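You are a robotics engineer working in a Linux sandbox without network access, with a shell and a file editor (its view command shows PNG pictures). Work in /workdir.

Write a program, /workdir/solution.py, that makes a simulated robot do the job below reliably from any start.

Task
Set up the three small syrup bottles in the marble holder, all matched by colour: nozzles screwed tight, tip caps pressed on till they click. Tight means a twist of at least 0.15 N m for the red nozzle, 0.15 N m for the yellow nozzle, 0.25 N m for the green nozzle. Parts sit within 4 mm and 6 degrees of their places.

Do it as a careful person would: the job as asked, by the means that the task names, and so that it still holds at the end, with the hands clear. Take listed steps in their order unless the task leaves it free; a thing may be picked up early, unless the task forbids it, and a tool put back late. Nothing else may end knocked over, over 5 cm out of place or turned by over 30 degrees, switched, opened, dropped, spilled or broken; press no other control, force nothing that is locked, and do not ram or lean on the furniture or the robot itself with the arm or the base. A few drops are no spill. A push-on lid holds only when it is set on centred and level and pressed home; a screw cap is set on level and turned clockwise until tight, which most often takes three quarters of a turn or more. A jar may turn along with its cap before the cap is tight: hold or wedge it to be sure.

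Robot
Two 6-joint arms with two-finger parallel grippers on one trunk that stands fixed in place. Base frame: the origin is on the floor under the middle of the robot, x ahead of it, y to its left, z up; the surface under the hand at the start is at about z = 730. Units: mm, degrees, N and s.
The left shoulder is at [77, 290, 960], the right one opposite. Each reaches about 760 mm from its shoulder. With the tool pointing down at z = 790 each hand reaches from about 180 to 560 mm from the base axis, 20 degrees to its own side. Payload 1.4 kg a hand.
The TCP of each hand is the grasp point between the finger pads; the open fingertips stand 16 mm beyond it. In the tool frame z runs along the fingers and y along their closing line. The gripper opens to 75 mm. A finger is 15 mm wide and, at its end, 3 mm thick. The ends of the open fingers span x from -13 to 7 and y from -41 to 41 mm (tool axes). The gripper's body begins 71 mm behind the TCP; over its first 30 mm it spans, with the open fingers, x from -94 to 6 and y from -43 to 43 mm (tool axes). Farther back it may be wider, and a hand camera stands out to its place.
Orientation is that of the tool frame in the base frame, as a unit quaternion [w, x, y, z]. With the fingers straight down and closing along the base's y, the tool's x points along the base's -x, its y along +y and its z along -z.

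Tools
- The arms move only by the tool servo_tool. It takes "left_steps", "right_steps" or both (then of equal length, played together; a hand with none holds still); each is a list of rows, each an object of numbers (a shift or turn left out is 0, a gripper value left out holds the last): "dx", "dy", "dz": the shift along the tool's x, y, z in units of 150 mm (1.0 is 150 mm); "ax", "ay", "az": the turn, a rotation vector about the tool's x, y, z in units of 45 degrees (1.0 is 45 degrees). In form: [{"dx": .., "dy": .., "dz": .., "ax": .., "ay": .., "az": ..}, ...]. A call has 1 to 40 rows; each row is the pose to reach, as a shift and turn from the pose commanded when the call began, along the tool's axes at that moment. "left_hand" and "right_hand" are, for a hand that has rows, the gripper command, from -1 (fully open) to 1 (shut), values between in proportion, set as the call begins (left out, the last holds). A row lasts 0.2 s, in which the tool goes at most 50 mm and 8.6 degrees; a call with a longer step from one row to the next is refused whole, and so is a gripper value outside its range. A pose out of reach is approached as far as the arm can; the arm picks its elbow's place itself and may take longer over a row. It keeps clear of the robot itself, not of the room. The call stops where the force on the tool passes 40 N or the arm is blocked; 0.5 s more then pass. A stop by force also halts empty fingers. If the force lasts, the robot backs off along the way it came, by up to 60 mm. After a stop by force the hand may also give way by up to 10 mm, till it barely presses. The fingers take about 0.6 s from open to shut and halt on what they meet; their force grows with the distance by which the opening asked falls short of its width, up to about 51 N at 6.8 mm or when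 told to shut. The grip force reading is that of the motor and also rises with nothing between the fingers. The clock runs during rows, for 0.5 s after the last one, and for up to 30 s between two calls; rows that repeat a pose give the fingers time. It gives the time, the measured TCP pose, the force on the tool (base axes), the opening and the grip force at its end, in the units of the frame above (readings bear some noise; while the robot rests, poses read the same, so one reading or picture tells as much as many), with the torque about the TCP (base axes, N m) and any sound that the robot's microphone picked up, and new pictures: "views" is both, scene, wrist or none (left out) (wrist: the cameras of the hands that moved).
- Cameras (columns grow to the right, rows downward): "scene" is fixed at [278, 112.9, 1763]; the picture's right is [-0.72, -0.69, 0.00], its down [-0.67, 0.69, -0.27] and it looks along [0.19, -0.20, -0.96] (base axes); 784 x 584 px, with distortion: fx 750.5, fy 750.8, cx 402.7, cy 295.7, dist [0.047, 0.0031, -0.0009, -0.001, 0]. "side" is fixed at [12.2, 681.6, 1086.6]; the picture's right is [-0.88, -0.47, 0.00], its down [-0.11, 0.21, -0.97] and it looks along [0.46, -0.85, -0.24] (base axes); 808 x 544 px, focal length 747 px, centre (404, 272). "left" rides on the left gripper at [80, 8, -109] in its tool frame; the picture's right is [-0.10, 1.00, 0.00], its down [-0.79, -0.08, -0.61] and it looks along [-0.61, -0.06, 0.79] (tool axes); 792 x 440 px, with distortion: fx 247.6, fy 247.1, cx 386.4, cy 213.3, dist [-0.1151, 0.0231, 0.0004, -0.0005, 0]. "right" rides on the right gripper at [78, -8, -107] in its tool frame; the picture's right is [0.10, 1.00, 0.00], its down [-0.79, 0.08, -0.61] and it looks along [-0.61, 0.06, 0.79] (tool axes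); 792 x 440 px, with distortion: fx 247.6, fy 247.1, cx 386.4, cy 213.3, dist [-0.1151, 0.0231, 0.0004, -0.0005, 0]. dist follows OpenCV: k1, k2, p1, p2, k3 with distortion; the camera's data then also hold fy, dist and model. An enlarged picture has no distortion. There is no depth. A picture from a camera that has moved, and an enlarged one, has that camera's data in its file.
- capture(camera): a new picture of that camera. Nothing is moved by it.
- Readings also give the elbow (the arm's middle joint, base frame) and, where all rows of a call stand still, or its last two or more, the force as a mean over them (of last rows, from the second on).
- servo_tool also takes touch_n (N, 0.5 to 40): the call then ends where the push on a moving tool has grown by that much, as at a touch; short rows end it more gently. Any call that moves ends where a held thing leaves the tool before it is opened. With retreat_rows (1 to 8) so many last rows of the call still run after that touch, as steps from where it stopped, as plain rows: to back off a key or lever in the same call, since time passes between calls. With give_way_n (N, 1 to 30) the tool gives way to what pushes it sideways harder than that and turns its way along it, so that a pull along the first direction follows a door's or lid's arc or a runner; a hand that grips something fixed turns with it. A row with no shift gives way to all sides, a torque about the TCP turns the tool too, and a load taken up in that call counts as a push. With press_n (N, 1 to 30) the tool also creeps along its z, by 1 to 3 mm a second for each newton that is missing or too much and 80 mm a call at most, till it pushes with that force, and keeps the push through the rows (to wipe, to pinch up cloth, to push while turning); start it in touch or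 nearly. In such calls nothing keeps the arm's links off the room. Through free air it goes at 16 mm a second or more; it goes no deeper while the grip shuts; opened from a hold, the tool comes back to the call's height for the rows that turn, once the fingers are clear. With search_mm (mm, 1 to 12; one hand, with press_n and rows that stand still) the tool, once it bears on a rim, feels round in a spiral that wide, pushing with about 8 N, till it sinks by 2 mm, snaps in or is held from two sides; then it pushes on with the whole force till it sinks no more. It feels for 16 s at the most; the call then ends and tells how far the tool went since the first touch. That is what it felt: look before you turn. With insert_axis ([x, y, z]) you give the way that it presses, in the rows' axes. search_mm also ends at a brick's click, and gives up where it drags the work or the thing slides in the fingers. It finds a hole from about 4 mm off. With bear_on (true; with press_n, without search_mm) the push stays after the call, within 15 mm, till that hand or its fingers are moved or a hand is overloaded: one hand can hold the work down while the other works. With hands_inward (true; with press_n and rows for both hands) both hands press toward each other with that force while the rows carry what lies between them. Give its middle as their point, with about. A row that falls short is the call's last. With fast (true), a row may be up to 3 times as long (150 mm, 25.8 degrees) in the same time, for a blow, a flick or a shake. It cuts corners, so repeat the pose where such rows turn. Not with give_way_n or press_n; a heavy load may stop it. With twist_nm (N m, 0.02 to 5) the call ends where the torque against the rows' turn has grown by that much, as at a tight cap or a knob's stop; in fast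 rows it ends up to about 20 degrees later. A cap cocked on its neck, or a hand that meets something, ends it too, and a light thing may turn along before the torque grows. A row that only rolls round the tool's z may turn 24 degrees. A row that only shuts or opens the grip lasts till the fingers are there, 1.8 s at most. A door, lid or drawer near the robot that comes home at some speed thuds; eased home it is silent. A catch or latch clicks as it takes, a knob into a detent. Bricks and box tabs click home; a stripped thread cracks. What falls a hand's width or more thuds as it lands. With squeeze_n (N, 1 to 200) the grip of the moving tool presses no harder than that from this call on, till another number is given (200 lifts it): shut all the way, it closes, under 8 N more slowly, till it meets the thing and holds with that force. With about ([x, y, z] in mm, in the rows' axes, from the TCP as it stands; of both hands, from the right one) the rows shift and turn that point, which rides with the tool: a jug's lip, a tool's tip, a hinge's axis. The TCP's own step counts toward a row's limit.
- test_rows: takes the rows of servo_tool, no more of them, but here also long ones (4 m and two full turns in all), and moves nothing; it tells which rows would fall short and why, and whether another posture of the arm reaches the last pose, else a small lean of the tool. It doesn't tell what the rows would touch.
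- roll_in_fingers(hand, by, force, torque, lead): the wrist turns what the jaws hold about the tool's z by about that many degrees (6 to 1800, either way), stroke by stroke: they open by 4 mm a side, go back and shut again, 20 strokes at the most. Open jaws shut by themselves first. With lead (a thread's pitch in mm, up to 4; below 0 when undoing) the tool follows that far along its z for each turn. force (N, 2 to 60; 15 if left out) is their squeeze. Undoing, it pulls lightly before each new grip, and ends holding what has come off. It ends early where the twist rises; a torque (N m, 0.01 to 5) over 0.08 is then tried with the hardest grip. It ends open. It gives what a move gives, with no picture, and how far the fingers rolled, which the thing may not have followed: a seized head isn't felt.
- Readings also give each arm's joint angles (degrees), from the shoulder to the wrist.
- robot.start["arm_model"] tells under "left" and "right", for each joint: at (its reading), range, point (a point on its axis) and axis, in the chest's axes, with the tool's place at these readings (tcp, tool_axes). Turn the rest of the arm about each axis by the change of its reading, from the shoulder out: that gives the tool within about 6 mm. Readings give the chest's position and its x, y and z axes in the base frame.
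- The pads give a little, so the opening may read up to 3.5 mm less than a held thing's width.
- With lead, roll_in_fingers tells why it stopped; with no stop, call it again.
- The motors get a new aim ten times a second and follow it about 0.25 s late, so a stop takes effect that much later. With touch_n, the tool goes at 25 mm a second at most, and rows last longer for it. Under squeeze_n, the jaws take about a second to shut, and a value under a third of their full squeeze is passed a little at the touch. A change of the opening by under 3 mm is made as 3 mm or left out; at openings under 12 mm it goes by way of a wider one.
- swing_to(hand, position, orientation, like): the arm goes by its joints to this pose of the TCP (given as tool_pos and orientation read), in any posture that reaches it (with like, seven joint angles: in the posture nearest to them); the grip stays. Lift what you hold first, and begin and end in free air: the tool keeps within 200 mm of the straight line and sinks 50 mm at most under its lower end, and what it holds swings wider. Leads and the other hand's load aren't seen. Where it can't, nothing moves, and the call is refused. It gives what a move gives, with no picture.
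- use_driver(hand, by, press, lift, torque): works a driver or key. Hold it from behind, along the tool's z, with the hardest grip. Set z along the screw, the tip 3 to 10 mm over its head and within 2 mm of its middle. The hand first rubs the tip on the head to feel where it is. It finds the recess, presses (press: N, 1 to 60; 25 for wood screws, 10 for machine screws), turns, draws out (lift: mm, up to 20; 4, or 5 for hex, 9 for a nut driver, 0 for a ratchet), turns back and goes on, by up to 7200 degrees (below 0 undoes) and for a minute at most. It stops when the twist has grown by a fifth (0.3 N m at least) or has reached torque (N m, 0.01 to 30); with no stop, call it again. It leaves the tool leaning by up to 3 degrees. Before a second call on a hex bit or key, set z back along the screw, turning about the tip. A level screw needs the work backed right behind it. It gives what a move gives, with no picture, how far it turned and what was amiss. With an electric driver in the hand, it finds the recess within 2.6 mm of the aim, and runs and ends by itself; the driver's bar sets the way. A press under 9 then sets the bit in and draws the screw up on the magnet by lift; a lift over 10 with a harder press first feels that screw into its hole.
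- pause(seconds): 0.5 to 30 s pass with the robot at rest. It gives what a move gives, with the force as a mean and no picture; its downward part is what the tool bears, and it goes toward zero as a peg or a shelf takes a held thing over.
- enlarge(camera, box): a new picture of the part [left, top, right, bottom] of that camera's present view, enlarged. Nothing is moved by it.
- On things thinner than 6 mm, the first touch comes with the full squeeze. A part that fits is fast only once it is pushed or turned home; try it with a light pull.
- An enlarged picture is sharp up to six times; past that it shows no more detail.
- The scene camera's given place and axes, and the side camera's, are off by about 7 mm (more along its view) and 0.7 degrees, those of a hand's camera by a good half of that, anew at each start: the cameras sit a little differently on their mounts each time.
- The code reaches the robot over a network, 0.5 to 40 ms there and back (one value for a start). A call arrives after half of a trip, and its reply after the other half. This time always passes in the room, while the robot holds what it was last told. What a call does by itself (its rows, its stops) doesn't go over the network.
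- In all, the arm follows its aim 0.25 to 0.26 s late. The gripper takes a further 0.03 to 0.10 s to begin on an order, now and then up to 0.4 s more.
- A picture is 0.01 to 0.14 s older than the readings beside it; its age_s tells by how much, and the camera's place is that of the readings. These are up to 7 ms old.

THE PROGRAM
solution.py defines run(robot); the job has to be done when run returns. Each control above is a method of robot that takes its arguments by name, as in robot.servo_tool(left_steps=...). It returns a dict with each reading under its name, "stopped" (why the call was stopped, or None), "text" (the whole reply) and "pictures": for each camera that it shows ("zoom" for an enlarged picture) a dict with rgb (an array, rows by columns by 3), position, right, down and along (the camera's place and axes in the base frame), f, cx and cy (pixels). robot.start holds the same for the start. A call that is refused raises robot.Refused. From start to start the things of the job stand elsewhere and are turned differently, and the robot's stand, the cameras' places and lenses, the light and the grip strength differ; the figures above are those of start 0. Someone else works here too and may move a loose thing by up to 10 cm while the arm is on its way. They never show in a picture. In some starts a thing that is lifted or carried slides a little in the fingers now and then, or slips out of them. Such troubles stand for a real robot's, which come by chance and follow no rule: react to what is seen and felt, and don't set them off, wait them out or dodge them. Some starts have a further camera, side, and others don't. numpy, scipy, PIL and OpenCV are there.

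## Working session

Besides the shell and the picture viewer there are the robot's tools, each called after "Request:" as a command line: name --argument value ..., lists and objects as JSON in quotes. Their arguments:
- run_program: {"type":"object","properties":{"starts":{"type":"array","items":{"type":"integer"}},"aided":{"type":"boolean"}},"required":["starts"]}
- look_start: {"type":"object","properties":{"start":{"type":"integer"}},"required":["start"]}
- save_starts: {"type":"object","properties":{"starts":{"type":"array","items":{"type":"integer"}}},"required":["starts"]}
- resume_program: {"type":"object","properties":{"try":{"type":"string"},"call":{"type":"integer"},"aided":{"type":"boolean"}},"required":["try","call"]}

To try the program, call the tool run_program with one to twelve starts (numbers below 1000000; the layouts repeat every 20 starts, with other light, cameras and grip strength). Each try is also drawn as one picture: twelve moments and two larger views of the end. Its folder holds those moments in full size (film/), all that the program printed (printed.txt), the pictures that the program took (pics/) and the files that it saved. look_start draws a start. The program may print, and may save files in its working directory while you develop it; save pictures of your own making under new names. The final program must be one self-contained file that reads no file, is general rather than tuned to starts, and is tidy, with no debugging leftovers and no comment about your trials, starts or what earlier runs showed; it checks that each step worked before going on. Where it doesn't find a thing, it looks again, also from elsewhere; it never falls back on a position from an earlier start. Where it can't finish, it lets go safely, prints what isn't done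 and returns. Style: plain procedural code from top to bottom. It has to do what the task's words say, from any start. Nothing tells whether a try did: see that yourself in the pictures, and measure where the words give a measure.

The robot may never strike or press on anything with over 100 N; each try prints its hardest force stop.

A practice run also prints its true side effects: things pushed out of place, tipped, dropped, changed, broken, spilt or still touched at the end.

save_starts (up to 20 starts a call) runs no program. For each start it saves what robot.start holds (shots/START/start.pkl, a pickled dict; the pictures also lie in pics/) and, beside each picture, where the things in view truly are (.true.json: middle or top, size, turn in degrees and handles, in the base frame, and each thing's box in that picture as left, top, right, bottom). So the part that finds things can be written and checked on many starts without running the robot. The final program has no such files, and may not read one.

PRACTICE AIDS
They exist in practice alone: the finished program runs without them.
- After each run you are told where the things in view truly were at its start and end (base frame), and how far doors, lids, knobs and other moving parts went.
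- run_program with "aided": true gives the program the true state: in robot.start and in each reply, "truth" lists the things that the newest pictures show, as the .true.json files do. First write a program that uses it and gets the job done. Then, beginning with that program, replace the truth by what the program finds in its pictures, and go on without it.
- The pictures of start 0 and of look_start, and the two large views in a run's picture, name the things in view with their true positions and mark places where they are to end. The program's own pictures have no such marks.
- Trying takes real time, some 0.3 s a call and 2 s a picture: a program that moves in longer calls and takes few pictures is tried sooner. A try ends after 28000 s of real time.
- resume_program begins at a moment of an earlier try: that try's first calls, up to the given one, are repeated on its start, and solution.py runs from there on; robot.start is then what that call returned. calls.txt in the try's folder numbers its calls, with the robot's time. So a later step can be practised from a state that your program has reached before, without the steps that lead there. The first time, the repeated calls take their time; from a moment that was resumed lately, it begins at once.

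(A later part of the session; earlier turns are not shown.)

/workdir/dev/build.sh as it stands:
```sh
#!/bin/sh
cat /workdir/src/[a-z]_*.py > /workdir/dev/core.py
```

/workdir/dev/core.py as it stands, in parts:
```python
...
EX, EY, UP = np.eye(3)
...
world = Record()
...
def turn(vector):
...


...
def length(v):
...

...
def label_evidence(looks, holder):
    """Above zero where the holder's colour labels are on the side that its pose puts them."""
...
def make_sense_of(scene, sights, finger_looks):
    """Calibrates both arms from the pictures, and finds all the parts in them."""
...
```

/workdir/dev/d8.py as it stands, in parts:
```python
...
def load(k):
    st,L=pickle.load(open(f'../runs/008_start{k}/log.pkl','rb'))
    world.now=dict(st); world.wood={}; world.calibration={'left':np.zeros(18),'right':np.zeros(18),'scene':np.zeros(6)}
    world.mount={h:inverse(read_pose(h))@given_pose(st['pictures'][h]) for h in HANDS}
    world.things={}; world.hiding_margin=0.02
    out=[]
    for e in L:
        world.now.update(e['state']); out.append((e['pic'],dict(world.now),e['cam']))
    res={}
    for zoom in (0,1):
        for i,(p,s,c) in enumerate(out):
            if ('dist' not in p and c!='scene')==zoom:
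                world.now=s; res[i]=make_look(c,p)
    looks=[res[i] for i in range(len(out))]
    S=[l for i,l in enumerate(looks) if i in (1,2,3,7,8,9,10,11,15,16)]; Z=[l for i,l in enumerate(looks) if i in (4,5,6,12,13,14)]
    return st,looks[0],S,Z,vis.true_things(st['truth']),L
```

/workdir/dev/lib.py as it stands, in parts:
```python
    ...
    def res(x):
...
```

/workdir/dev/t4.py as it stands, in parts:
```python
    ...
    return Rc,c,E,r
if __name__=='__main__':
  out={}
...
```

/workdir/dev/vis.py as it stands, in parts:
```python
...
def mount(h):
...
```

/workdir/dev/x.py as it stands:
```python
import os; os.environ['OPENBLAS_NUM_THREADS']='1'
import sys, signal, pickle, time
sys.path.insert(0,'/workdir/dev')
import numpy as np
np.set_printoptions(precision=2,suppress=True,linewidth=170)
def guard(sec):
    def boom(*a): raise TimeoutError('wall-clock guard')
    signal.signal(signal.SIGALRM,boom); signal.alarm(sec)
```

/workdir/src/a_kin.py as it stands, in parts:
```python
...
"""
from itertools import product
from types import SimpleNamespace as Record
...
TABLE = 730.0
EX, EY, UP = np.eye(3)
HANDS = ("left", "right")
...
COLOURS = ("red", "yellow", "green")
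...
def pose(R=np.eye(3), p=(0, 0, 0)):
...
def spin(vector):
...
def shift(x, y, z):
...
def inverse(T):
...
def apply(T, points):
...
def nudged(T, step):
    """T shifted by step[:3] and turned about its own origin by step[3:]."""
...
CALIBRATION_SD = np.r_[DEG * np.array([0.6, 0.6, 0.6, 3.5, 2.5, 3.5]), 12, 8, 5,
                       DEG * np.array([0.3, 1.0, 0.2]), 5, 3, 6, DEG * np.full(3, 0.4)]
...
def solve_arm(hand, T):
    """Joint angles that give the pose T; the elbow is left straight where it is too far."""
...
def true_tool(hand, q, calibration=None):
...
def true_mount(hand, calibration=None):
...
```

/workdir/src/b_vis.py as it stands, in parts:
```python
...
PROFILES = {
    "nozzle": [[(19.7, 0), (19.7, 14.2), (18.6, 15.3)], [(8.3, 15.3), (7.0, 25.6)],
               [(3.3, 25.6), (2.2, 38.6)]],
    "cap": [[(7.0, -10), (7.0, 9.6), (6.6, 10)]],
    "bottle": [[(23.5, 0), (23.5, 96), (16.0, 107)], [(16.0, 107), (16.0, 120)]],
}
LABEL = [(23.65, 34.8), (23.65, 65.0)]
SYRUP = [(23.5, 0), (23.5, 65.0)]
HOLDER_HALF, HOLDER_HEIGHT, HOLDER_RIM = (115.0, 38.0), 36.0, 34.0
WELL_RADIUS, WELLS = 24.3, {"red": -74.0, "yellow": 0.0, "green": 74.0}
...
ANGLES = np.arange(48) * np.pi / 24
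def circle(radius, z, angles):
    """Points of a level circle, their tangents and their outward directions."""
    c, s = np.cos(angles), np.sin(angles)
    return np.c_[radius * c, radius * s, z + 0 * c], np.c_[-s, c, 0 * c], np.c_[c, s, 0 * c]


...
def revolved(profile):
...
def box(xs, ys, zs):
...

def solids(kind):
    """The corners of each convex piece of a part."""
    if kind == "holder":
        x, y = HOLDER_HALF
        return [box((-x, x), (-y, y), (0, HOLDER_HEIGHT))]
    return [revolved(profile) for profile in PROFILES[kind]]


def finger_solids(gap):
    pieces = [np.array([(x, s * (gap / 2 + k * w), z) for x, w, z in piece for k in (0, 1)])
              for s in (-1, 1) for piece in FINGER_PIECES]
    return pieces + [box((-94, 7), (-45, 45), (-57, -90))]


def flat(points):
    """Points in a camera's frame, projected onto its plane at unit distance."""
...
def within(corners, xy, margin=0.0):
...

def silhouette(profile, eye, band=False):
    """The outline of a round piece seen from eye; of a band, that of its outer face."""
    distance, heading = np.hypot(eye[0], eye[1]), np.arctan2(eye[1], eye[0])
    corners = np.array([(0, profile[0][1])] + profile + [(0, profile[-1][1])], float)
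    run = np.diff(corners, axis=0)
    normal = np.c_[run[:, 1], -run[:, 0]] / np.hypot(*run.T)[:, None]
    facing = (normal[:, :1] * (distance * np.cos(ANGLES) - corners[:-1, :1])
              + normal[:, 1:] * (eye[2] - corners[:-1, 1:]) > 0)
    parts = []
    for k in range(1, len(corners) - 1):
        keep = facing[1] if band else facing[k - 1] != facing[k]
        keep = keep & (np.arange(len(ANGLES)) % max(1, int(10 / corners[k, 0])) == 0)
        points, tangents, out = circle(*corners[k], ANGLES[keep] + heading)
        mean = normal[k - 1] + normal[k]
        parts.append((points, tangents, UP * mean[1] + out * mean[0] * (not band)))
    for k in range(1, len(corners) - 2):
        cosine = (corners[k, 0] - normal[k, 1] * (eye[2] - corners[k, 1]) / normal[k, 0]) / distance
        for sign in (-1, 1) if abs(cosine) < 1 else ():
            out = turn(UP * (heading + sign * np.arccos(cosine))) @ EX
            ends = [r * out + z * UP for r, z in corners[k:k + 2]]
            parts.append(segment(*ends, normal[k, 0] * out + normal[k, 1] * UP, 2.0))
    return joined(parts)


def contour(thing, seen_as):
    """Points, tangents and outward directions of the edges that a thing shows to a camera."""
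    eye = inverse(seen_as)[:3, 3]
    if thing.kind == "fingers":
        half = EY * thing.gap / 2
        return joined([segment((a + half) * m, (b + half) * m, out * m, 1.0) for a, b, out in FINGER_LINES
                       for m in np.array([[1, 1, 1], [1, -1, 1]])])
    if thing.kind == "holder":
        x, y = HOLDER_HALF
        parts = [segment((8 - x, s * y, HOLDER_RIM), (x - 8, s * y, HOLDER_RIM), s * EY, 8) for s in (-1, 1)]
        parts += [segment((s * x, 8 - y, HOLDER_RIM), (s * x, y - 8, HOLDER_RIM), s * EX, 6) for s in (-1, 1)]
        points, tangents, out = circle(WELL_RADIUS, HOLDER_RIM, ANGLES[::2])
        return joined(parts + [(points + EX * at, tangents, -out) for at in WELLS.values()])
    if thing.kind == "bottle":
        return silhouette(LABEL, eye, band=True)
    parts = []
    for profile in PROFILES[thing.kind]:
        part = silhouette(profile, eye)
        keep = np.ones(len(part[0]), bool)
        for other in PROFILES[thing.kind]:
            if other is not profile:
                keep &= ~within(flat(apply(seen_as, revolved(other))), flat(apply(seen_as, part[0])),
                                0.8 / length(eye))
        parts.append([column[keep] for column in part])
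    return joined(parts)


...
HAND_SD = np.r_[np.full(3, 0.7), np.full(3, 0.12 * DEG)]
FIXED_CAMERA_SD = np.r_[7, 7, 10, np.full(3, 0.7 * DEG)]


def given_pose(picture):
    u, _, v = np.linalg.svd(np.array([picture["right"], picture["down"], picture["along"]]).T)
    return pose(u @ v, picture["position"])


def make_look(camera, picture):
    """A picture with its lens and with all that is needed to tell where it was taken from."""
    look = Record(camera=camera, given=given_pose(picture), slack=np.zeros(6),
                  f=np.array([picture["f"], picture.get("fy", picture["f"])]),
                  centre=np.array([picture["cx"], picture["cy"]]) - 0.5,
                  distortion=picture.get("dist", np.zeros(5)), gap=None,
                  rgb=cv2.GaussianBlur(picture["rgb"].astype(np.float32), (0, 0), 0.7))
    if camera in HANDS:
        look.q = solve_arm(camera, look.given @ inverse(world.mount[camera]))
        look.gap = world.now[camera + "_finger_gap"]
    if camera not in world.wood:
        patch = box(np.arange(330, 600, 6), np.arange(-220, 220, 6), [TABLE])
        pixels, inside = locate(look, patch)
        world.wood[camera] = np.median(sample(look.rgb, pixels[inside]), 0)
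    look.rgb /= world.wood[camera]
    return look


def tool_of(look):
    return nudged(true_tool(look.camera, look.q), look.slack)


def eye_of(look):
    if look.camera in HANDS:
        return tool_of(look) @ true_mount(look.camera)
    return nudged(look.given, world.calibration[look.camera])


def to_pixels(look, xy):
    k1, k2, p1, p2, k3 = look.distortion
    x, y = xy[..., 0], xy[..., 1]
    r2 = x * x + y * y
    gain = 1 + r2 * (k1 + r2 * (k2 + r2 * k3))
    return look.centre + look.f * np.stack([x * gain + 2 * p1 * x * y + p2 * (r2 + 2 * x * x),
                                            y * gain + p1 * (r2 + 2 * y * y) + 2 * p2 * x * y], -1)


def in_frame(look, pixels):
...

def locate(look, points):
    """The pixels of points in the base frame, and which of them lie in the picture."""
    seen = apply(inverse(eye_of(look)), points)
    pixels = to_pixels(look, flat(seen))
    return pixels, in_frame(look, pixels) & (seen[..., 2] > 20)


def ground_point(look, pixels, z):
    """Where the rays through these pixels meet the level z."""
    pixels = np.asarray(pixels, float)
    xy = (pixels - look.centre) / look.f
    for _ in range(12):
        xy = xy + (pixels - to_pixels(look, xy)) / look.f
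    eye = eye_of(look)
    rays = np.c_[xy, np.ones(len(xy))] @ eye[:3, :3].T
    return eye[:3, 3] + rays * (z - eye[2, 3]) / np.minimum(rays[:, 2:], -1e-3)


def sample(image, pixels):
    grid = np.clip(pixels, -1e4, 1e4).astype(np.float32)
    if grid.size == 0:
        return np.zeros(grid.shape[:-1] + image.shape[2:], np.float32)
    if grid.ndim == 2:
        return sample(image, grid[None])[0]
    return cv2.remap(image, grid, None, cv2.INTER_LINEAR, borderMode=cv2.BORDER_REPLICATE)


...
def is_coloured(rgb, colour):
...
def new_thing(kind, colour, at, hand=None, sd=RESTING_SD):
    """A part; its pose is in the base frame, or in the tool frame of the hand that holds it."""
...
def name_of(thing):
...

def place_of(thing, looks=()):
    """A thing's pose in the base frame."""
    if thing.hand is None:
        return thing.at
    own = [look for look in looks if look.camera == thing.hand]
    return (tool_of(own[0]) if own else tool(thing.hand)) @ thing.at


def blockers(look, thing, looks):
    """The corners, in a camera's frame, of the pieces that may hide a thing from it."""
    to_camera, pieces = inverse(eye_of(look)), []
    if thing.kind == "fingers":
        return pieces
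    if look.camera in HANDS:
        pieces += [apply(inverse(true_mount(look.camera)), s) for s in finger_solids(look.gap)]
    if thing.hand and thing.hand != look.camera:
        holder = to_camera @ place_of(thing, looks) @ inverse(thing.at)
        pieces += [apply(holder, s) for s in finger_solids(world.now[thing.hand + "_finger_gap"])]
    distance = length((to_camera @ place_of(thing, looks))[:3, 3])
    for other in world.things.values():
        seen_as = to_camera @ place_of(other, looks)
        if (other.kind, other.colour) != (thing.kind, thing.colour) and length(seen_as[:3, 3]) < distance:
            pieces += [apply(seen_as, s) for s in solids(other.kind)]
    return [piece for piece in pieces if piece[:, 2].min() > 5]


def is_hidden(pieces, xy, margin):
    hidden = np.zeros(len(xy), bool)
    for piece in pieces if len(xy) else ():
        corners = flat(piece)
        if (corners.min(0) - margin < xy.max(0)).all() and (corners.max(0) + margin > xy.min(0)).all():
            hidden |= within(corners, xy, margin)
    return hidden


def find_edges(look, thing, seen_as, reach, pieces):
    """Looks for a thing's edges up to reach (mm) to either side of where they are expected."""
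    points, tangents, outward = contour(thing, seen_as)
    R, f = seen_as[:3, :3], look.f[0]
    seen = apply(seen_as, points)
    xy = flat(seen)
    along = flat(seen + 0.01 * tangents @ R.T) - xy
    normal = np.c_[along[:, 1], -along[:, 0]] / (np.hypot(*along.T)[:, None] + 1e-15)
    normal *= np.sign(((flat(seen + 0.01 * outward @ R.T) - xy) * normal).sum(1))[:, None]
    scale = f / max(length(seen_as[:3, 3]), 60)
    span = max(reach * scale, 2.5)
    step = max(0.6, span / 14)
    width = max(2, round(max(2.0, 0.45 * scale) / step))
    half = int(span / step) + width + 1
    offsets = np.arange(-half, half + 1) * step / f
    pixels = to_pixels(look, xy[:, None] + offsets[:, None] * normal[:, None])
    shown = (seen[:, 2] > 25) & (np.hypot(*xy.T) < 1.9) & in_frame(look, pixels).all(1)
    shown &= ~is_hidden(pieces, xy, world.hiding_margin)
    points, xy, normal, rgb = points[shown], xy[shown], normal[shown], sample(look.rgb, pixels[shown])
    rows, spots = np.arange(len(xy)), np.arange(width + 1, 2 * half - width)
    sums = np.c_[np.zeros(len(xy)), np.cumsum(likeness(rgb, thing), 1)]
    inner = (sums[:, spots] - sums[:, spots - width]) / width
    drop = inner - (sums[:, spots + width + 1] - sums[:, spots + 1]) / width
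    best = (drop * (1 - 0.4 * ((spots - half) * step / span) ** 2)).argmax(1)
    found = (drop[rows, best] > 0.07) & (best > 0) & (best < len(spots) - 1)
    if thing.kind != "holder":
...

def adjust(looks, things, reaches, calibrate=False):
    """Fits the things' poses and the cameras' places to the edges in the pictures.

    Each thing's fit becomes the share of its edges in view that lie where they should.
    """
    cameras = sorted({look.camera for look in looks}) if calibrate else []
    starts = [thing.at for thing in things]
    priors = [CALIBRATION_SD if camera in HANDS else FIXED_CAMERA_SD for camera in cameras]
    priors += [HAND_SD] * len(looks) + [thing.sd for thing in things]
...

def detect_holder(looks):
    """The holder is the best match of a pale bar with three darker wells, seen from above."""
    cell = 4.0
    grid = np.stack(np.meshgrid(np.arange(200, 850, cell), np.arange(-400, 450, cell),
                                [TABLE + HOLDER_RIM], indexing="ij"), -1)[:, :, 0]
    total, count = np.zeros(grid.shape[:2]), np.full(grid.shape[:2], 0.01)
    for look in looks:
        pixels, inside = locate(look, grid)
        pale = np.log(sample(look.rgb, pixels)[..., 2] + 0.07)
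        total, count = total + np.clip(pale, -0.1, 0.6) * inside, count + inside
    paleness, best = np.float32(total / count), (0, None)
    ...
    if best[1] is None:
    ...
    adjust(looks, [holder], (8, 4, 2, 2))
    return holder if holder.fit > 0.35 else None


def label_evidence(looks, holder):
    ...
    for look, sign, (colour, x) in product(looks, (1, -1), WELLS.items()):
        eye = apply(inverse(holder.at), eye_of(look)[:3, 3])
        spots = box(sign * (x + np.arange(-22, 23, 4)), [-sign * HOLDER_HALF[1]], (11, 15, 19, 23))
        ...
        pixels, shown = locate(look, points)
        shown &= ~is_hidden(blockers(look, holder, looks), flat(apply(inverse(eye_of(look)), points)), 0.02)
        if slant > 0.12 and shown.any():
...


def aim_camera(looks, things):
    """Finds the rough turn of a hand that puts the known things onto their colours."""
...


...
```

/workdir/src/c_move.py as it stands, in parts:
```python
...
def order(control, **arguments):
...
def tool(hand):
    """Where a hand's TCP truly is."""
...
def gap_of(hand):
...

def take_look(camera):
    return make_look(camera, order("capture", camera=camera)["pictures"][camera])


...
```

View /workdir/dev/v.png

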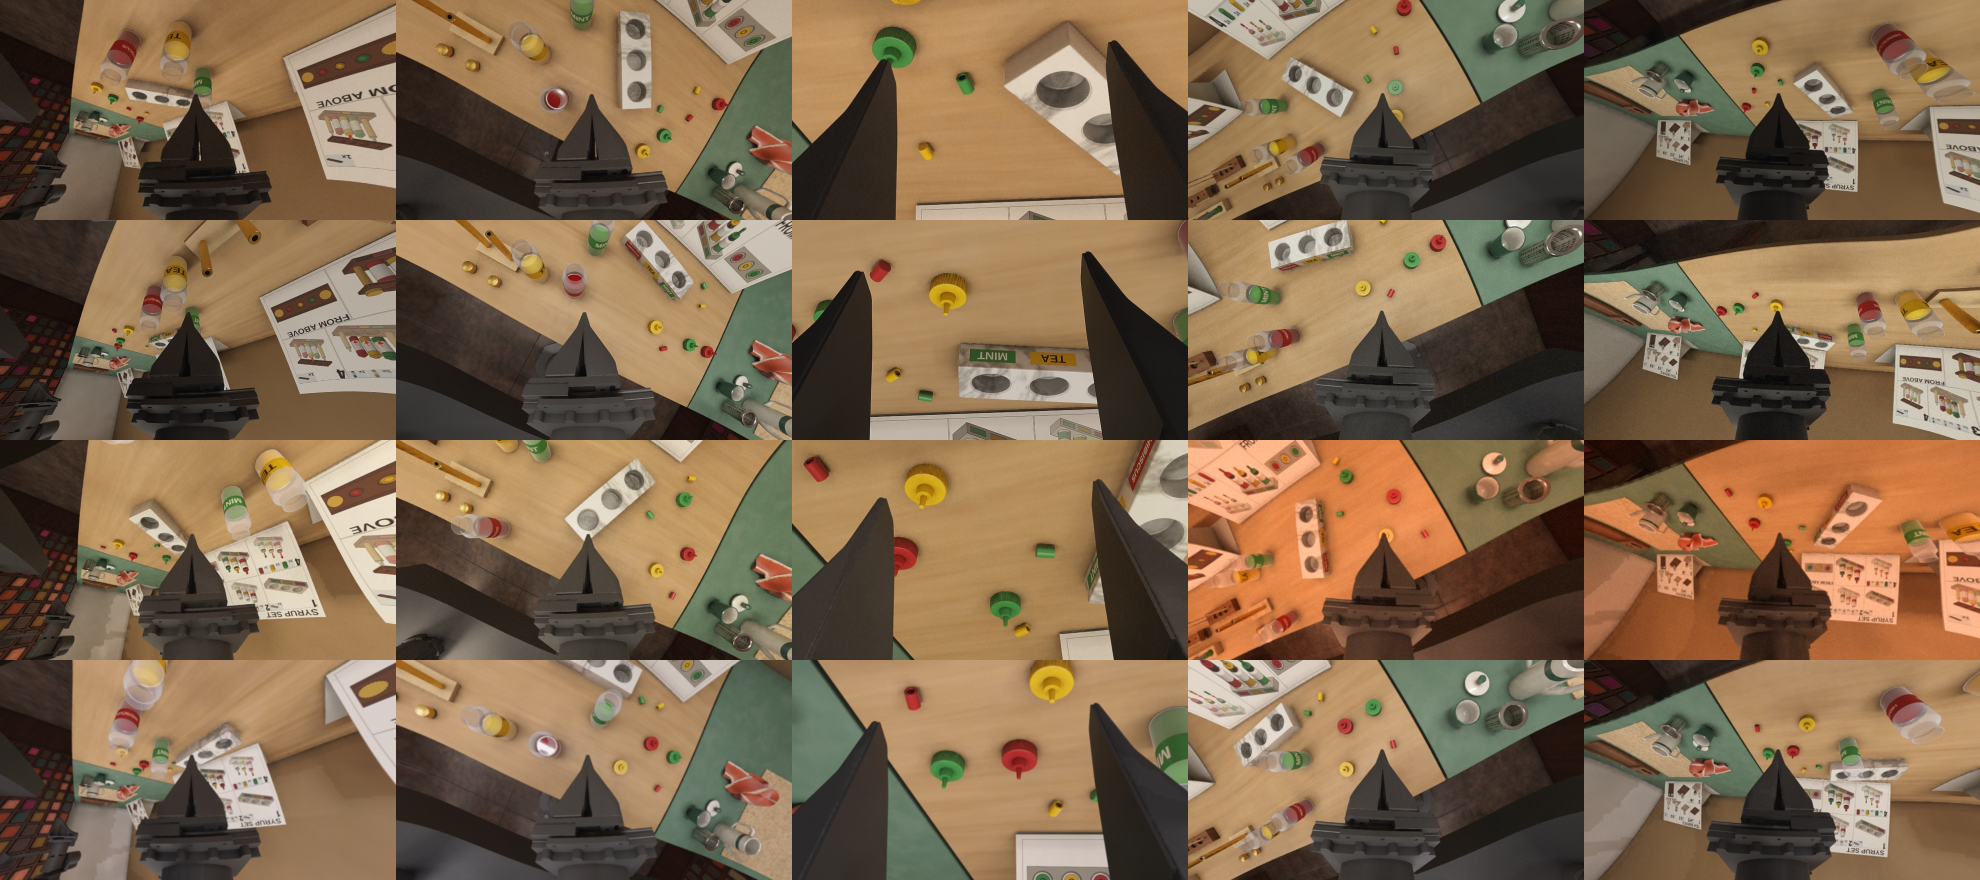

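```bash
cd /workdir/dev; cat > t14.py <<'E'
from d8 import *
import cProfile,pstats
def report(k,S,tr):
    keys=[q for q in world.things if q[0]!='cap']
    A=np.array([world.things[q].at[:2,3] for q in keys]); B=np.array([tr[q[0],q[1] or 'white'][1][:2] for q in keys])
    ok=np.linalg.norm(A-B,axis=1)<40; A,B=A[ok],B[ok]
    a,b=A-A.mean(0),B-B.mean(0); th=np.arctan2((a[:,0]*b[:,1]-a[:,1]*b[:,0]).sum(),(a*b).sum()); G=turn(UP*th)[:2,:2]
    out=[]
    for q,(R,p) in tr.items():
        t=world.things.get((q[0],None if q[1]=='white' else q[1]))
        if t is None: out.append('%s%s MISSING'%(q[1][0],q[0][0])); continue
        e=G@(t.at[:2,3]-A.mean(0))+B.mean(0)-p[:2]; ax=0 if q[0]=='holder' else 2
        ang=np.degrees(np.arccos(np.clip(t.at[:3,ax]@R[:,ax],-1,1)))
        out.append('%s%s %.1f/%.2f'%(q[1][0],q[0][0],length(e),t.fit)+('/%.0f°'%ang if q[0] in('cap','holder') else ''))
    print(k,' '.join(out),flush=True)
if __name__=='__main__':
  for k in map(int,sys.argv[1:]):
    st,sc,S,Z,tr,L=load(k); t0=time.time()
    pr=cProfile.Profile(); pr.enable() if k==0 else 0
    make_sense_of(sc,S,[]); pr.disable()
    print('%.0fs'%(time.time()-t0),'lab %.1f'%label_evidence(S,world.things['holder',None]),end=' '); report(k,S,tr)
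    pickle.dump(world.calibration,open(f'cal{k}.pkl','wb'))
    if k==0: pstats.Stats(pr).sort_stats('cumtime').print_stats(22)
E
(timeout 400 python t14.py 0 1 2 3 4 5 > o1.txt 2>&1 & timeout 400 python t14.py 6 7 12 13 17 18 > o2.txt 2>&1; wait); cut -c1-210 o1.txt | grep -v '^$'; cat o2.txt
```

```text
47s lab 2.0 0 wh 0.4/0.89/0° rb 0.4/0.53 yb 0.7/0.54 gb 0.6/0.60 rn 0.5/0.89 rc 1.2/0.90/0° yn 0.5/0.79 yc 0.8/0.92/178° gn 0.3/0.87 gc 0.9/0.89/1°
         34857274 function calls (34853374 primitive calls) in 47.061 seconds
   Ordered by: cumulative time
   List reduced from 219 to 22 due to restriction <22>
   ncalls  tottime  percall  cumtime  percall filename:lineno(function)
        1    0.003    0.003   47.061   47.061 /workdir/dev/core.py:680(make_sense_of)
       15    0.006    0.000   42.025    2.802 /workdir/dev/core.py:583(detect)
       64    0.646    0.010   25.923    0.405 /workdir/dev/core.py:470(adjust)
      518    0.005    0.000   18.625    0.036 /workdir/dev/core.py:578(mean_cover)
     5284    0.013    0.000   18.615    0.004 /workdir/dev/core.py:579(<genexpr>)
     4766    0.390    0.000   18.602    0.004 /workdir/dev/core.py:532(cover)
     7480    0.403    0.000   15.815    0.002 /workdir/dev/core.py:408(blockers)
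    70597    0.268    0.000   12.694    0.000 /workdir/dev/core.py:199(revolved)
   180306    1.834    0.000   12.621    0.000 /workdir/dev/core.py:182(circle)
    67565    0.176    0.000   12.598    0.000 /workdir/dev/core.py:320(eye_of)
    32282    0.049    0.000   11.598    0.000 /workdir/dev/core.py:207(solids)
    66965    0.077    0.000   11.115    0.000 /workdir/dev/core.py:316(tool_of)
     5350    0.097    0.000   10.236    0.002 /workdir/dev/core.py:483(poses)
    67365    0.279    0.000    9.811    0.000 /workdir/dev/core.py:134(true_tool)
     2777    0.565    0.000    6.666    0.002 /workdir/dev/core.py:435(find_edges)
    67365    3.086    0.000    5.996    0.000 /workdir/dev/core.py:92(links)
   260874    1.452    0.000    5.171    0.000 /workdir/dev/core.py:64(nudged)
28483/27731    0.021    0.000    4.967    0.000 {built-in method builtins.sorted}
      129    0.000    0.000    4.948    0.038 /workdir/dev/core.py:594(<lambda>)
   542487    0.502    0.000    4.877    0.000 /workdir/dev/core.py:30(turn)
   542487    4.227    0.000    4.227    0.000 {Rodrigues}
33s lab -7.7 1 wh 0.6/0.88/179° rb 0.5/0.68 yb 0.6/0.64 gb 0.6/0.53 rn 0.4/0.92 rc 1.3/0.76/178° yn 0.4/0.88 yc 0.5/0.84/0° gn 0.6/0.80 gc 1.1/0.92/0°
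31s lab 3.0 2 wh 0.1/0.52/0° rb MISSING yb MISSING gb MISSING rn 0.4/0.56 rc 1.6/0.47/178° yn MISSING yc 1.0/0.43/179° gn 0.3/0.59 gc MISSING
29s lab 3.0 3 wh 0.2/0.59/0° rb MISSING yb MISSING gb MISSING rn 0.8/0.65 rc 1.2/0.64/180° yn 1.0/0.58 yc 1.7/0.58/1° gn 0.5/0.62 gc MISSING
26s lab 2.7 4 wh 1.3/0.52/0° rb 1.2/0.52 yb 0.5/0.54 gb MISSING rn 1.1/0.60 rc 0.5/0.56/180° yn 0.2/0.61 yc 4.6/0.42/5° gn 0.6/0.69 gc 4.1/0.58/1°
Traceback (most recent call last):
  File "/workdir/dev/t14.py", line 21, in <module>
    print('%.0fs'%(time.time()-t0),'lab %.1f'%label_evidence(S,world.things['holder',None]),end=' '); report(k,S,tr)
                                                               ~~~~~~~~~~~~^^^^^^^^^^^^^^^
KeyError: ('holder', None)
31s lab -0.3 6 wh 0.3/0.74/180° rb 0.3/0.59 yb 0.4/0.71 gb 0.6/0.62 rn 0.6/0.84 rc 0.3/0.69/179° yn 0.6/0.77 yc 0.4/0.71/3° gn 0.4/0.70 gc 1.1/0.64/2°
34s lab -2.1 7 wh 0.3/0.88/180° rb 0.4/0.67 yb 0.4/0.73 gb 0.3/0.76 rn 0.7/0.90 rc 0.3/0.94/2° yn 1.1/0.92 yc 0.4/0.91/3° gn 0.4/0.94 gc 0.4/0.80/178°
30s lab 4.8 12 wh 0.4/0.83/0° rb 0.1/0.73 yb 0.7/0.75 gb 0.6/0.70 rn 0.2/0.95 rc 0.2/0.89/180° yn 0.6/0.92 yc 0.4/0.89/175° gn 0.1/0.50 gc 4.3/0.54/90°
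Traceback (most recent call last):
  File "/workdir/dev/t14.py", line 21, in <module>
    print('%.0fs'%(time.time()-t0),'lab %.1f'%label_evidence(S,world.things['holder',None]),end=' '); report(k,S,tr)
                                                               ~~~~~~~~~~~~^^^^^^^^^^^^^^^
KeyError: ('holder', None)
```

```bash
cd /workdir; python - <<'E'
s=open('src/b_vis.py').read()
a=s.index('def solids(kind):'); b=s.index('def finger_solids')
s=s[:a]+'''SOLIDS = {kind: [revolved(profile) for profile in PROFILES[kind]] for kind in PROFILES}
SOLIDS["holder"] = [box(*[(-half, half) for half in HOLDER_HALF], (0, HOLDER_HEIGHT))]


@cache
'''+s[b:]
s=s.replace('''    for profile in PROFILES[thing.kind]:
        part = silhouette(profile, eye)
        keep = np.ones(len(part[0]), bool)
        for other in PROFILES[thing.kind]:
            if other is not profile:
                keep &= ~within(flat(apply(seen_as, revolved(other))), flat(apply(seen_as, part[0])),
                                0.8 / length(eye))
        parts.append([column[keep] for column in part])
''','''    for k, profile in enumerate(PROFILES[thing.kind]):
        part = silhouette(profile, eye)
        others = [apply(seen_as, solid) for j, solid in enumerate(SOLIDS[thing.kind]) if j != k]
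        keep = ~is_hidden(others, flat(apply(seen_as, part[0])), 0.8 / length(eye))
        parts.append([column[keep] for column in part])
''')
a=s.index('def is_hidden'); b=s.index('def find_edges'); hid=s[a:b]; s=s[:a]+s[b:]
s=s.replace('def silhouette(',hid+'def silhouette(')
a=s.index('FIXED_CAMERA_SD ='); b=s.index('def to_pixels')
s=s[:a]+'''

def given_pose(picture):
    u, _, v = np.linalg.svd(np.array([picture["right"], picture["down"], picture["along"]]).T)
    return pose(u @ v, picture["position"])


def make_look(hand, picture):
    """A picture of a hand's camera, in colours relative to the table's wood, and where it was taken."""
    look = Record(hand=hand, gap=gap_of(hand), slack=np.zeros(6),
                  q=solve_arm(hand, given_pose(picture) @ inverse(world.mount[hand])),
                  f=np.array([picture["f"], picture.get("fy", picture["f"])]),
                  centre=np.array([picture["cx"], picture["cy"]]) - 0.5,
                  distortion=picture.get("dist", np.zeros(5)),
                  rgb=cv2.GaussianBlur(picture["rgb"].astype(np.float32), (0, 0), 0.7))
    place_camera(look)
    if hand not in world.wood:
        pixels, inside = locate(look, box(np.arange(330, 600, 6), np.arange(-220, 220, 6), [TABLE]))
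        world.wood[hand] = np.median(sample(look.rgb, pixels[inside]), 0)
    look.rgb /= world.wood[hand]
    return look


def place_camera(look):
    look.tool = nudged(true_tool(look.hand, look.q), look.slack)
    look.eye = look.tool @ true_mount(look.hand)
    look.view = inverse(look.eye)
    return look.eye


'''+s[b:]
a=s.index('def locate'); b=s.index('def sample')
s=s[:a]+'''def locate(look, points):
    """The pixels of points in the base frame, and which of them lie in the picture."""
    seen = apply(look.view, points)
    pixels = to_pixels(look, flat(seen))
    return pixels, in_frame(look, pixels) & (seen[..., 2] > 20)


def rays_through(look, pixels):
    xy = (pixels - look.centre) / look.f
    for _ in range(10):
        xy = xy + (pixels - to_pixels(look, xy)) / look.f
    return np.c_[xy, np.ones(len(xy))]


def ground_points(eye, rays, height):
    """Where a camera's rays come down to a height above the table."""
    rays = rays @ eye[:3, :3].T
    return eye[:2, 3] + rays[:, :2] * (TABLE + height - eye[2, 3]) / np.minimum(rays[:, 2:], -1e-3)


'''+s[b:]
a=s.index('def place_of'); b=s.index('def find_edges')
s=s[:a]+'''def place_of(thing, looks=()):
    """A thing's pose in the base frame."""
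    if thing.hand is None:
        return thing.at
    own = [look.tool for look in looks if look.hand == thing.hand]
    return (own[0] if own else tool(thing.hand)) @ thing.at


def blockers(look, thing, looks=()):
    """The corners, in a camera's frame, of the pieces that may hide a thing from it."""
    if thing.kind == "fingers":
        return []
    T = place_of(thing, looks)
    bodies = [(look.tool, finger_solids(round(look.gap)))]
    if thing.hand not in (None, look.hand):
        bodies.append((T @ inverse(thing.at), finger_solids(round(gap_of(thing.hand)))))
    for other in world.things.values():
        at = place_of(other, looks)
        if name_of(other) != name_of(thing) and length((at - look.eye)[:3, 3]) < length((T - look.eye)[:3, 3]):
            bodies.append((at, SOLIDS[other.kind]))
    pieces = [apply(look.view @ at, solid) for at, solids in bodies for solid in solids]
    return [piece for piece in pieces if piece[:, 2].min() > 5]


'''+s[b:]
s=s.replace("~is_hidden(pieces, xy, world.hiding_margin)","~is_hidden(pieces, xy, 0.02)")
a=s.index('def adjust'); 
s=s[:a]+'''def adjust(looks, things, reaches, loose=(), hands=()):
    """Fits the things' poses, the places of the loose looks and the hands' calibrations to edges.

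    Each thing's fit becomes the share of its edges in view that lie where they should.
    """
    starts = [thing.at for thing in things]
    priors = [CALIBRATION_SD] * len(hands) + [HAND_SD] * len(loose) + [thing.sd for thing in things]
    sd, cuts = np.concatenate(priors), np.cumsum([len(prior) for prior in priors])[:-1]
    x = np.concatenate([world.calibration[hand] for hand in hands] + [look.slack for look in loose]
                       + [np.zeros(6)] * len(things))

    def poses(values):
        parts = np.split(values.copy(), cuts)
        world.calibration.update(zip(hands, parts))
        for look, slack in zip(loose, parts[len(hands):]):
            look.slack = slack
            place_camera(look)
        for thing, start, step in zip(things, starts, parts[-len(things):]):
            thing.at = nudged(start, step)
        return np.array([look.eye for look in looks] + [place_of(thing, looks) for thing in things])

    back = np.linalg.inv(poses(x))
    moves = np.array([(poses(x + step) @ back - np.eye(4)) / step.sum() for step in np.diag(sd * 1e-5)])
    slopes = moves[:, :, (0, 1, 2, 2, 0, 1), (3, 3, 3, 1, 2, 0)].transpose(1, 2, 0)
    for reach in reaches:
        bodies, pairs = poses(x), []
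        for (i, look), (j, thing) in product(enumerate(looks), enumerate(things, len(looks))):
            if thing.kind != "fingers" or thing.look is look:
                pairs.append((i, j, find_edges(look, thing, look.view @ bodies[j], reach,
                                               blockers(look, thing, looks))))
        for _ in range(3):
            bodies = poses(x)
            weight, pull = np.diag(sd ** -2), -x / sd ** 2
            for i, j, edges in pairs:
                points, look = apply(bodies[j], edges.points), looks[i]
                seen = apply(look.view, points)
                edges.miss = ((flat(seen) * edges.normal).sum(1) - edges.level) * look.f[0]
                slope = np.c_[edges.normal, -(edges.normal * flat(seen)).sum(1)] / seen[:, 2:]
                slope = look.f[0] * slope @ look.view[:3, :3]
                jacobian, chain = np.c_[slope, np.cross(points, slope)], slopes[j] - slopes[i]
                spread = max(0.35, reach * edges.scale / 6)
                trust = 0.3 * min(1, edges.scale) / (spread ** 2 + edges.miss ** 2)
                weight += chain.T @ (jacobian.T * trust @ jacobian) @ chain
                pull -= chain.T @ (jacobian.T @ (trust * edges.miss))
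            x = x + np.linalg.solve(weight, pull)
    poses(x)
    for j, thing in enumerate(things, len(looks)):
        own = [edges for _, k, edges in pairs if k == j]
        hits = sum((abs(edges.miss) < 0.55 + 0.25 * edges.scale).sum() for edges in own)
        thing.fit = hits / max(sum(edges.shown for edges in own), 20)
        thing.edges = own


# ---------------------------------------------------------------- finding the parts

# The height of a part's patch of colour, and the least and the greatest area of it.
PATCHES = {"bottle": (42, 250, 9000), "nozzle": (9, 600, 3200), "cap": (7, 70, 750)}


def colour_patches(look, colour):
    """The rays round each patch of a colour in a picture."""
    mask = cv2.morphologyEx(np.uint8(is_coloured(look.rgb, colour)), cv2.MORPH_CLOSE, np.ones((3, 3)))
    outlines = cv2.findContours(mask, cv2.RETR_EXTERNAL, cv2.CHAIN_APPROX_NONE)[0]
    return [rays_through(look, cv2.convexHull(outline)[:, 0]) for outline in outlines if len(outline) >= 10]


def likely_places(look, patches, kind):
    """The middles of the patches that have about the size of a part and lie on the bench."""
    height, least, most = PATCHES[kind]
    moments = [cv2.moments(np.float32(ground_points(look.eye, rays, height))) for rays in patches]
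    places = [np.array([m["m10"], m["m01"]]) / m["m00"] for m in moments if least < m["m00"] < most]
    return [p for p in places if 130 < p[0] < 830 and abs(p[1]) < 580]


def agree_roughly(looks):
    """Finds calibrations under which the patches of colour fall together on the table."""
    spots = []
    for (i, look), (c, colour) in product(enumerate(looks), enumerate(COLOURS)):
        patches = colour_patches(look, colour)
        for k, kind in enumerate(("cap", "nozzle")):
            for x, y in likely_places(look, patches, kind):
                spots.append((i, 2 * c + k, *apply(look.view, (x, y, TABLE + 8))))
    spots = np.array(spots).reshape(-1, 5)
    origin, sort = spots[:, 0], spots[:, 1]

    def gaps(hands, x):
        """The offsets between like spots of different looks; x is in standard deviations."""
        world.calibration.update(zip(hands, x.reshape(len(hands), -1) * CALIBRATION_SD))
        own = [i for i, look in enumerate(looks) if look.hand in hands]
        points = np.vstack([ground_points(place_camera(looks[i]), spots[origin == i, 2:], 8) for i in own])
        a, b = origin[np.isin(origin, own)], sort[np.isin(origin, own)]
        first, second = np.nonzero((a[:, None] < a) & (b[:, None] == b))
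        return points[first] - points[second]

    def closeness(offsets, spread):
        return np.exp(-(offsets ** 2).sum(1) / (2 * spread ** 2))

    def refine(hands, x, spreads):
        for spread in spreads:
            offsets = gaps(hands, x)
            slope = np.stack([(gaps(hands, x + step) - offsets).ravel() * 1e3 for step in np.eye(len(x)) * 1e-3])
            for _ in range(4):
                trust = slope * np.repeat(closeness(offsets, spread), 2) / spread ** 2 * 4
                step = np.linalg.solve(trust @ slope.T + np.eye(len(x)), -trust @ offsets.ravel() - x)
                x, offsets = x + step, offsets + (step @ slope).reshape(-1, 2)
        return closeness(gaps(hands, x), 6).sum() - 0.2 * x @ x, x

    trials = np.zeros((9 ** 3, len(CALIBRATION_SD)))
    trials[:, 3:6] = box(*[np.linspace(-2.6, 2.6, 9)] * 3)
    found = []
    for hand in HANDS:
        best = sorted(trials, key=lambda x: 0.3 * x @ x - closeness(gaps([hand], x), 18).sum())[:5]
        found.append(max((refine([hand], x, (20, 12, 7)) for x in best), key=lambda result: result[0])[1])
    refine(HANDS, np.concatenate(found), (30, 18, 10, 6, 4))


def cover(look, thing):
    """How much of a thing's outline is filled with its colour, less the colour around it."""
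    seen_as = look.view @ thing.at
    body = apply(seen_as, SYRUP if thing.kind == "bottle" else SOLIDS[thing.kind][0])
    if body[:, 2].min() < 25:
        return None
    corners, rim = flat(body), 3 / length(seen_as[:3, 3])
    xy = np.stack(np.meshgrid(*np.linspace(corners.min(0) - 3 * rim, corners.max(0) + 3 * rim, 20).T), -1)
    xy = xy.reshape(-1, 2)
    pixels = to_pixels(look, xy)
    shown = in_frame(look, pixels) & (np.hypot(*xy.T) < 1.9) & ~is_hidden(blockers(look, thing), xy, 0.02)
    inside, around = within(corners, xy), ~within(corners, xy, rim)
    if (shown & inside).sum() < 0.6 * inside.sum() or not (shown & around).any():
        return None
    coloured = is_coloured(sample(look.rgb, pixels), thing.colour)
    return coloured[shown & inside].mean() - 2 * coloured[shown & around].mean()


def mean_cover(looks, thing):
    covers = [c for c in (cover(look, thing) for look in looks) if c is not None]
    return sum(max(c, 0) for c in covers) / (len(covers) + 0.3)


def resting_poses(kind, x, y):
    if kind != "cap":
        return [shift(x, y, TABLE)]
    return [shift(x, y, TABLE + 10)] + [shift(x, y, TABLE + 7) @ spin(UP * heading) @ spin(EY * np.pi / 2)
                                        for heading in ANGLES[:24:4]]


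def detect(looks, kind, colour):
    """The part of this kind and colour that best explains the pictures, or None."""
    places = []
    for look in looks:
        for p in likely_places(look, colour_patches(look, colour), kind):
            if all(length(p - known) > 5 for known in places):
                places.append(p)
    guesses = [[new_thing(kind, colour, at) for at in resting_poses(kind, *p)] for p in places]
    best, best_score = None, 0.25
    for options in sorted(guesses, key=lambda options: -mean_cover(looks, options[0]))[:3]:
        for thing in options[:1] + sorted(options[1:], key=lambda option: -mean_cover(looks, option))[:2]:
            adjust(looks, [thing], (4, 2, 1.5) if kind == "cap" else (8, 4, 2, 1.5))
            thing.score = score = thing.fit * np.sqrt(mean_cover(looks, thing))
            if score > best_score:
                best, best_score = thing, score
        if best_score > 0.6:
            break
    return best


'''+s[s.index('def detect_holder'):s.index('def aim_camera')]+'''def make_sense_of(sights, finger_looks):
    """Calibrates both arms from the pictures, and finds all the parts in them."""
    world.things = {}
    agree_roughly(sights)
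    fingers = [new_thing("fingers", None, np.eye(4), look.hand, np.full(6, 1e-4)) for look in finger_looks]
    for thing, look in zip(fingers, finger_looks):
        thing.look = look
    for kinds in (("holder", "nozzle"), ("bottle", "cap")):
        for kind in kinds:
            for colour in [None] if kind == "holder" else COLOURS:
                thing = detect_holder(sights) if kind == "holder" else detect(sights, kind, colour)
                if thing:
                    world.things[kind, colour] = thing
        adjust(sights + finger_looks, list(world.things.values()) + fingers,
               (6, 4, 2.5, 1.5) if "holder" in kinds else (2, 1.5), sights + finger_looks, HANDS)


'''
s=s.replace("SYRUP = [(23.5, 0), (23.5, 65.0)]\n","").replace('SOLIDS["holder"] =','SYRUP = revolved([(23.5, 0), (23.5, 65.0)])\nSOLIDS["holder"] =')
s=s.replace("half = EY * thing.gap / 2","half = EY * thing.look.gap / 2")
s=s.replace("eye_of(look)[:3, 3]","look.eye[:3, 3]").replace("flat(apply(inverse(eye_of(look)), points))","flat(apply(look.view, points))")
s=s.replace("holder if holder.fit > 0.35","holder if holder.fit > 0.25")
s=s.replace('''    return np.c_[radius * c, radius * s, z + 0 * c], np.c_[-s, c, 0 * c], np.c_[c, s, 0 * c]''','''    out = np.array([c, s, 0 * c]).T
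    return radius * out + z * UP, np.array([-s, c, 0 * c]).T, out''')
open('src/b_vis.py','w').write(s)
s=open('src/a_kin.py').read()
s=s.replace("from itertools import product","from functools import cache\nfrom itertools import product")
open('src/a_kin.py','w').write(s)
s=open('src/c_move.py').read()
s=s.replace('''def take_look(camera):
    return make_look(camera, order("capture", camera=camera)["pictures"][camera])''','''def take_look(hand):
    return make_look(hand, order("capture", camera=hand)["pictures"][hand])''')
open('src/c_move.py','w').write(s)
s=open('dev/d8.py').read()
s=s.replace("if ('dist' not in p and c!='scene')==zoom:","if c=='scene': res[i]=None\n            elif ('dist' not in p)==zoom:")
open('dev/d8.py','w').write(s)
s=open('dev/t14.py').read()
s=s.replace("make_sense_of(sc,S,[])","make_sense_of(S,[])").replace("if k==0 else 0","if k==100 else 0").replace("if k==0: pstats","if k==100: pstats").replace("label_evidence(S,world.things['holder',None])","(label_evidence(S,world.things['holder',None]) if ('holder',None) in world.things else 0)")
open('dev/t14.py','w').write(s)
E
sh dev/build.sh; cd dev; (timeout 400 python t14.py 0 1 2 3 4 5 > o1.txt 2>&1 & timeout 400 python t14.py 6 7 12 13 17 18 > o2.txt 2>&1; wait); cut -c1-210 o1.txt | grep -v '^$'; cat o2.txt
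```

```text
9s lab 2.0 0 wh 0.2/0.92/0° rb 0.5/0.53 yb 0.5/0.67 gb 0.8/0.48 rn 1.0/0.94 rc 0.5/0.95/178° yn 1.0/0.78 yc 1.0/0.92/177° gn 0.6/0.89 gc 0.4/0.90/2°
11s lab 0.0 1 wh MISSING rb 1.5/0.59 yb 2.2/0.27 gb 1.4/0.36 rn 1.8/0.81 rc 4.5/0.81/178° yn MISSING yc 3.9/0.91/0° gn 3.3/0.92 gc 3.8/0.86/0°
11s lab 2.9 2 wh 0.5/0.91/0° rb 0.4/0.69 yb 0.4/0.80 gb 0.5/0.80 rn 0.3/0.93 rc 0.3/0.94/180° yn 0.6/0.90 yc 1.2/0.86/177° gn 0.4/0.94 gc 0.9/0.80/179°
12s lab 2.7 3 wh 0.0/0.84/0° rb 0.8/0.70 yb 0.7/0.70 gb 0.4/0.76 rn 0.5/0.95 rc 0.7/0.91/180° yn 0.2/0.93 yc 1.1/0.86/0° gn 0.9/0.93 gc 0.3/0.65/4°
10s lab 2.6 4 wh 0.5/0.84/0° rb 0.4/0.04 yb 1.2/0.74 gb 0.5/0.77 rn 0.2/0.96 rc 0.5/0.95/180° yn 0.3/0.92 yc 1.1/0.86/6° gn 0.8/0.79 gc 0.4/0.94/0°
10s lab 0.0 5 wh MISSING rb 1.1/0.73 yb 0.4/0.75 gb 0.9/0.27 rn 0.3/0.86 rc 0.5/0.97/1° yn 0.7/0.76 yc 0.7/0.80/177° gn 2.5/0.89 gc 0.5/0.82/179°
9s lab -3.1 6 wh 0.2/0.90/180° rb 0.6/0.73 yb 0.5/0.58 gb 0.3/0.73 rn 0.5/0.96 rc 0.7/0.93/180° yn 0.9/0.92 yc 0.5/0.87/3° gn 0.2/0.94 gc 0.9/0.90/2°
13s lab -2.1 7 wh 0.4/0.87/180° rb 0.8/0.73 yb 0.4/0.76 gb 0.4/0.78 rn 0.4/0.91 rc 0.6/0.92/2° yn 1.0/0.89 yc 0.8/0.78/8° gn 0.5/0.95 gc 1.2/0.78/1°
10s lab 4.8 12 wh 0.4/0.84/0° rb 0.4/0.75 yb 0.4/0.77 gb 0.4/0.73 rn 0.8/0.92 rc 0.4/0.94/180° yn 0.4/0.92 yc 0.4/0.94/177° gn 0.7/0.97 gc 0.1/0.83/0°
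10s lab 0.0 13 wh MISSING rb MISSING yb MISSING gb 1.3/0.62 rn 2.4/0.58 rc 1.4/0.89/178° yn 0.7/0.77 yc 0.2/0.93/1° gn 1.3/0.93 gc MISSING
11s lab -5.4 17 wh 0.2/0.87/180° rb 0.9/0.80 yb 0.3/0.70 gb 0.1/0.68 rn 0.7/0.97 rc 1.5/0.88/0° yn 0.5/0.83 yc 1.2/0.85/176° gn 0.5/0.94 gc 0.4/0.92/180°
9s lab 2.2 18 wh 0.2/0.74/0° rb 0.7/0.69 yb 1.5/0.69 gb 0.2/0.76 rn 0.8/0.97 rc 1.7/0.85/178° yn 0.7/0.85 yc 0.6/0.84/176° gn 0.8/0.93 gc 0.2/0.94/180°
```

```bash
cd /workdir/dev; cat > t15.py <<'E'
from d8 import *
rows=[]
for k in map(int,sys.argv[1:]):
    st,sc,S,Z,tr,L=load(k)
    agree_roughly(S)
    print(k,*[(world.calibration[h]/CALIBRATION_SD).round(1) for h in HANDS],sep='\n')
    grid = np.stack(np.meshgrid(np.arange(850,150,-2.), np.arange(450,-450,-2.),[TABLE+8], indexing="ij"), -1)[:, :, 0]
    ims=[]
    for h in HANDS:
        st_=[]
        for l in S:
            if l.hand==h:
                px,ins=locate(l,grid); v=sample(l.rgb,px); xy=flat(apply(l.view,grid))
                ins&=~is_hidden([apply(l.view@l.tool,s) for s in finger_solids(0)],xy.reshape(-1,2),.02).reshape(ins.shape)
                v[~ins]=np.nan; st_.append(v)
        ims.append(np.nan_to_num(np.nanmean(st_,0))*[180,145,100])
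    rows.append(np.vstack(ims))
cv2.imwrite('v.png',np.clip(np.hstack(rows),0,255)[...,::-1])
E
timeout 100 python t15.py 1 5 13 2>&1 | grep -v -i warn
```

```text
  ims.append(np.nan_to_num(np.nanmean(st_,0))*[180,145,100])
1
[ 0.1 -1.2  4.1 -0.   0.9  0.4  0.1 -1.   3.5 -6.1  6.4  0.2 -0.7  1.2 -0.3 -0.4  1.8 -0.4]
[-1.5  1.5  2.5 -0.2 -1.  -0.2 -0.1  1.   5.8 -2.5  5.4 -0.4  0.3  1.4 -2.1  0.2  0.3 -0.4]
5
[-0.   0.2  2.6 -0.4  0.6  0.2  0.  -0.5  0.3 -2.6  1.1  0.  -0.   1.6 -0.3 -0.4 -0.3 -0.5]
[-0.1  4.4  1.2 -0.4 -0.6 -1.7 -0.   0.5  1.9  2.   0.  -0.   0.5  0.2 -1.5  0.5  0.1 -0.3]
13
[ 0.1  1.   3.5 -0.6 -0.5  0.8  0.6 -0.1  1.8  0.6  1.  -0.   0.8  1.3 -1.8 -0.1 -1.2 -0.5]
[ 0.5  2.3  1.3 -1.   0.7  0.  -0.6  0.1  1.9  2.1  1.4  0.2 -0.8  0.4 -0.7 -0.1  0.4 -0.1]
```

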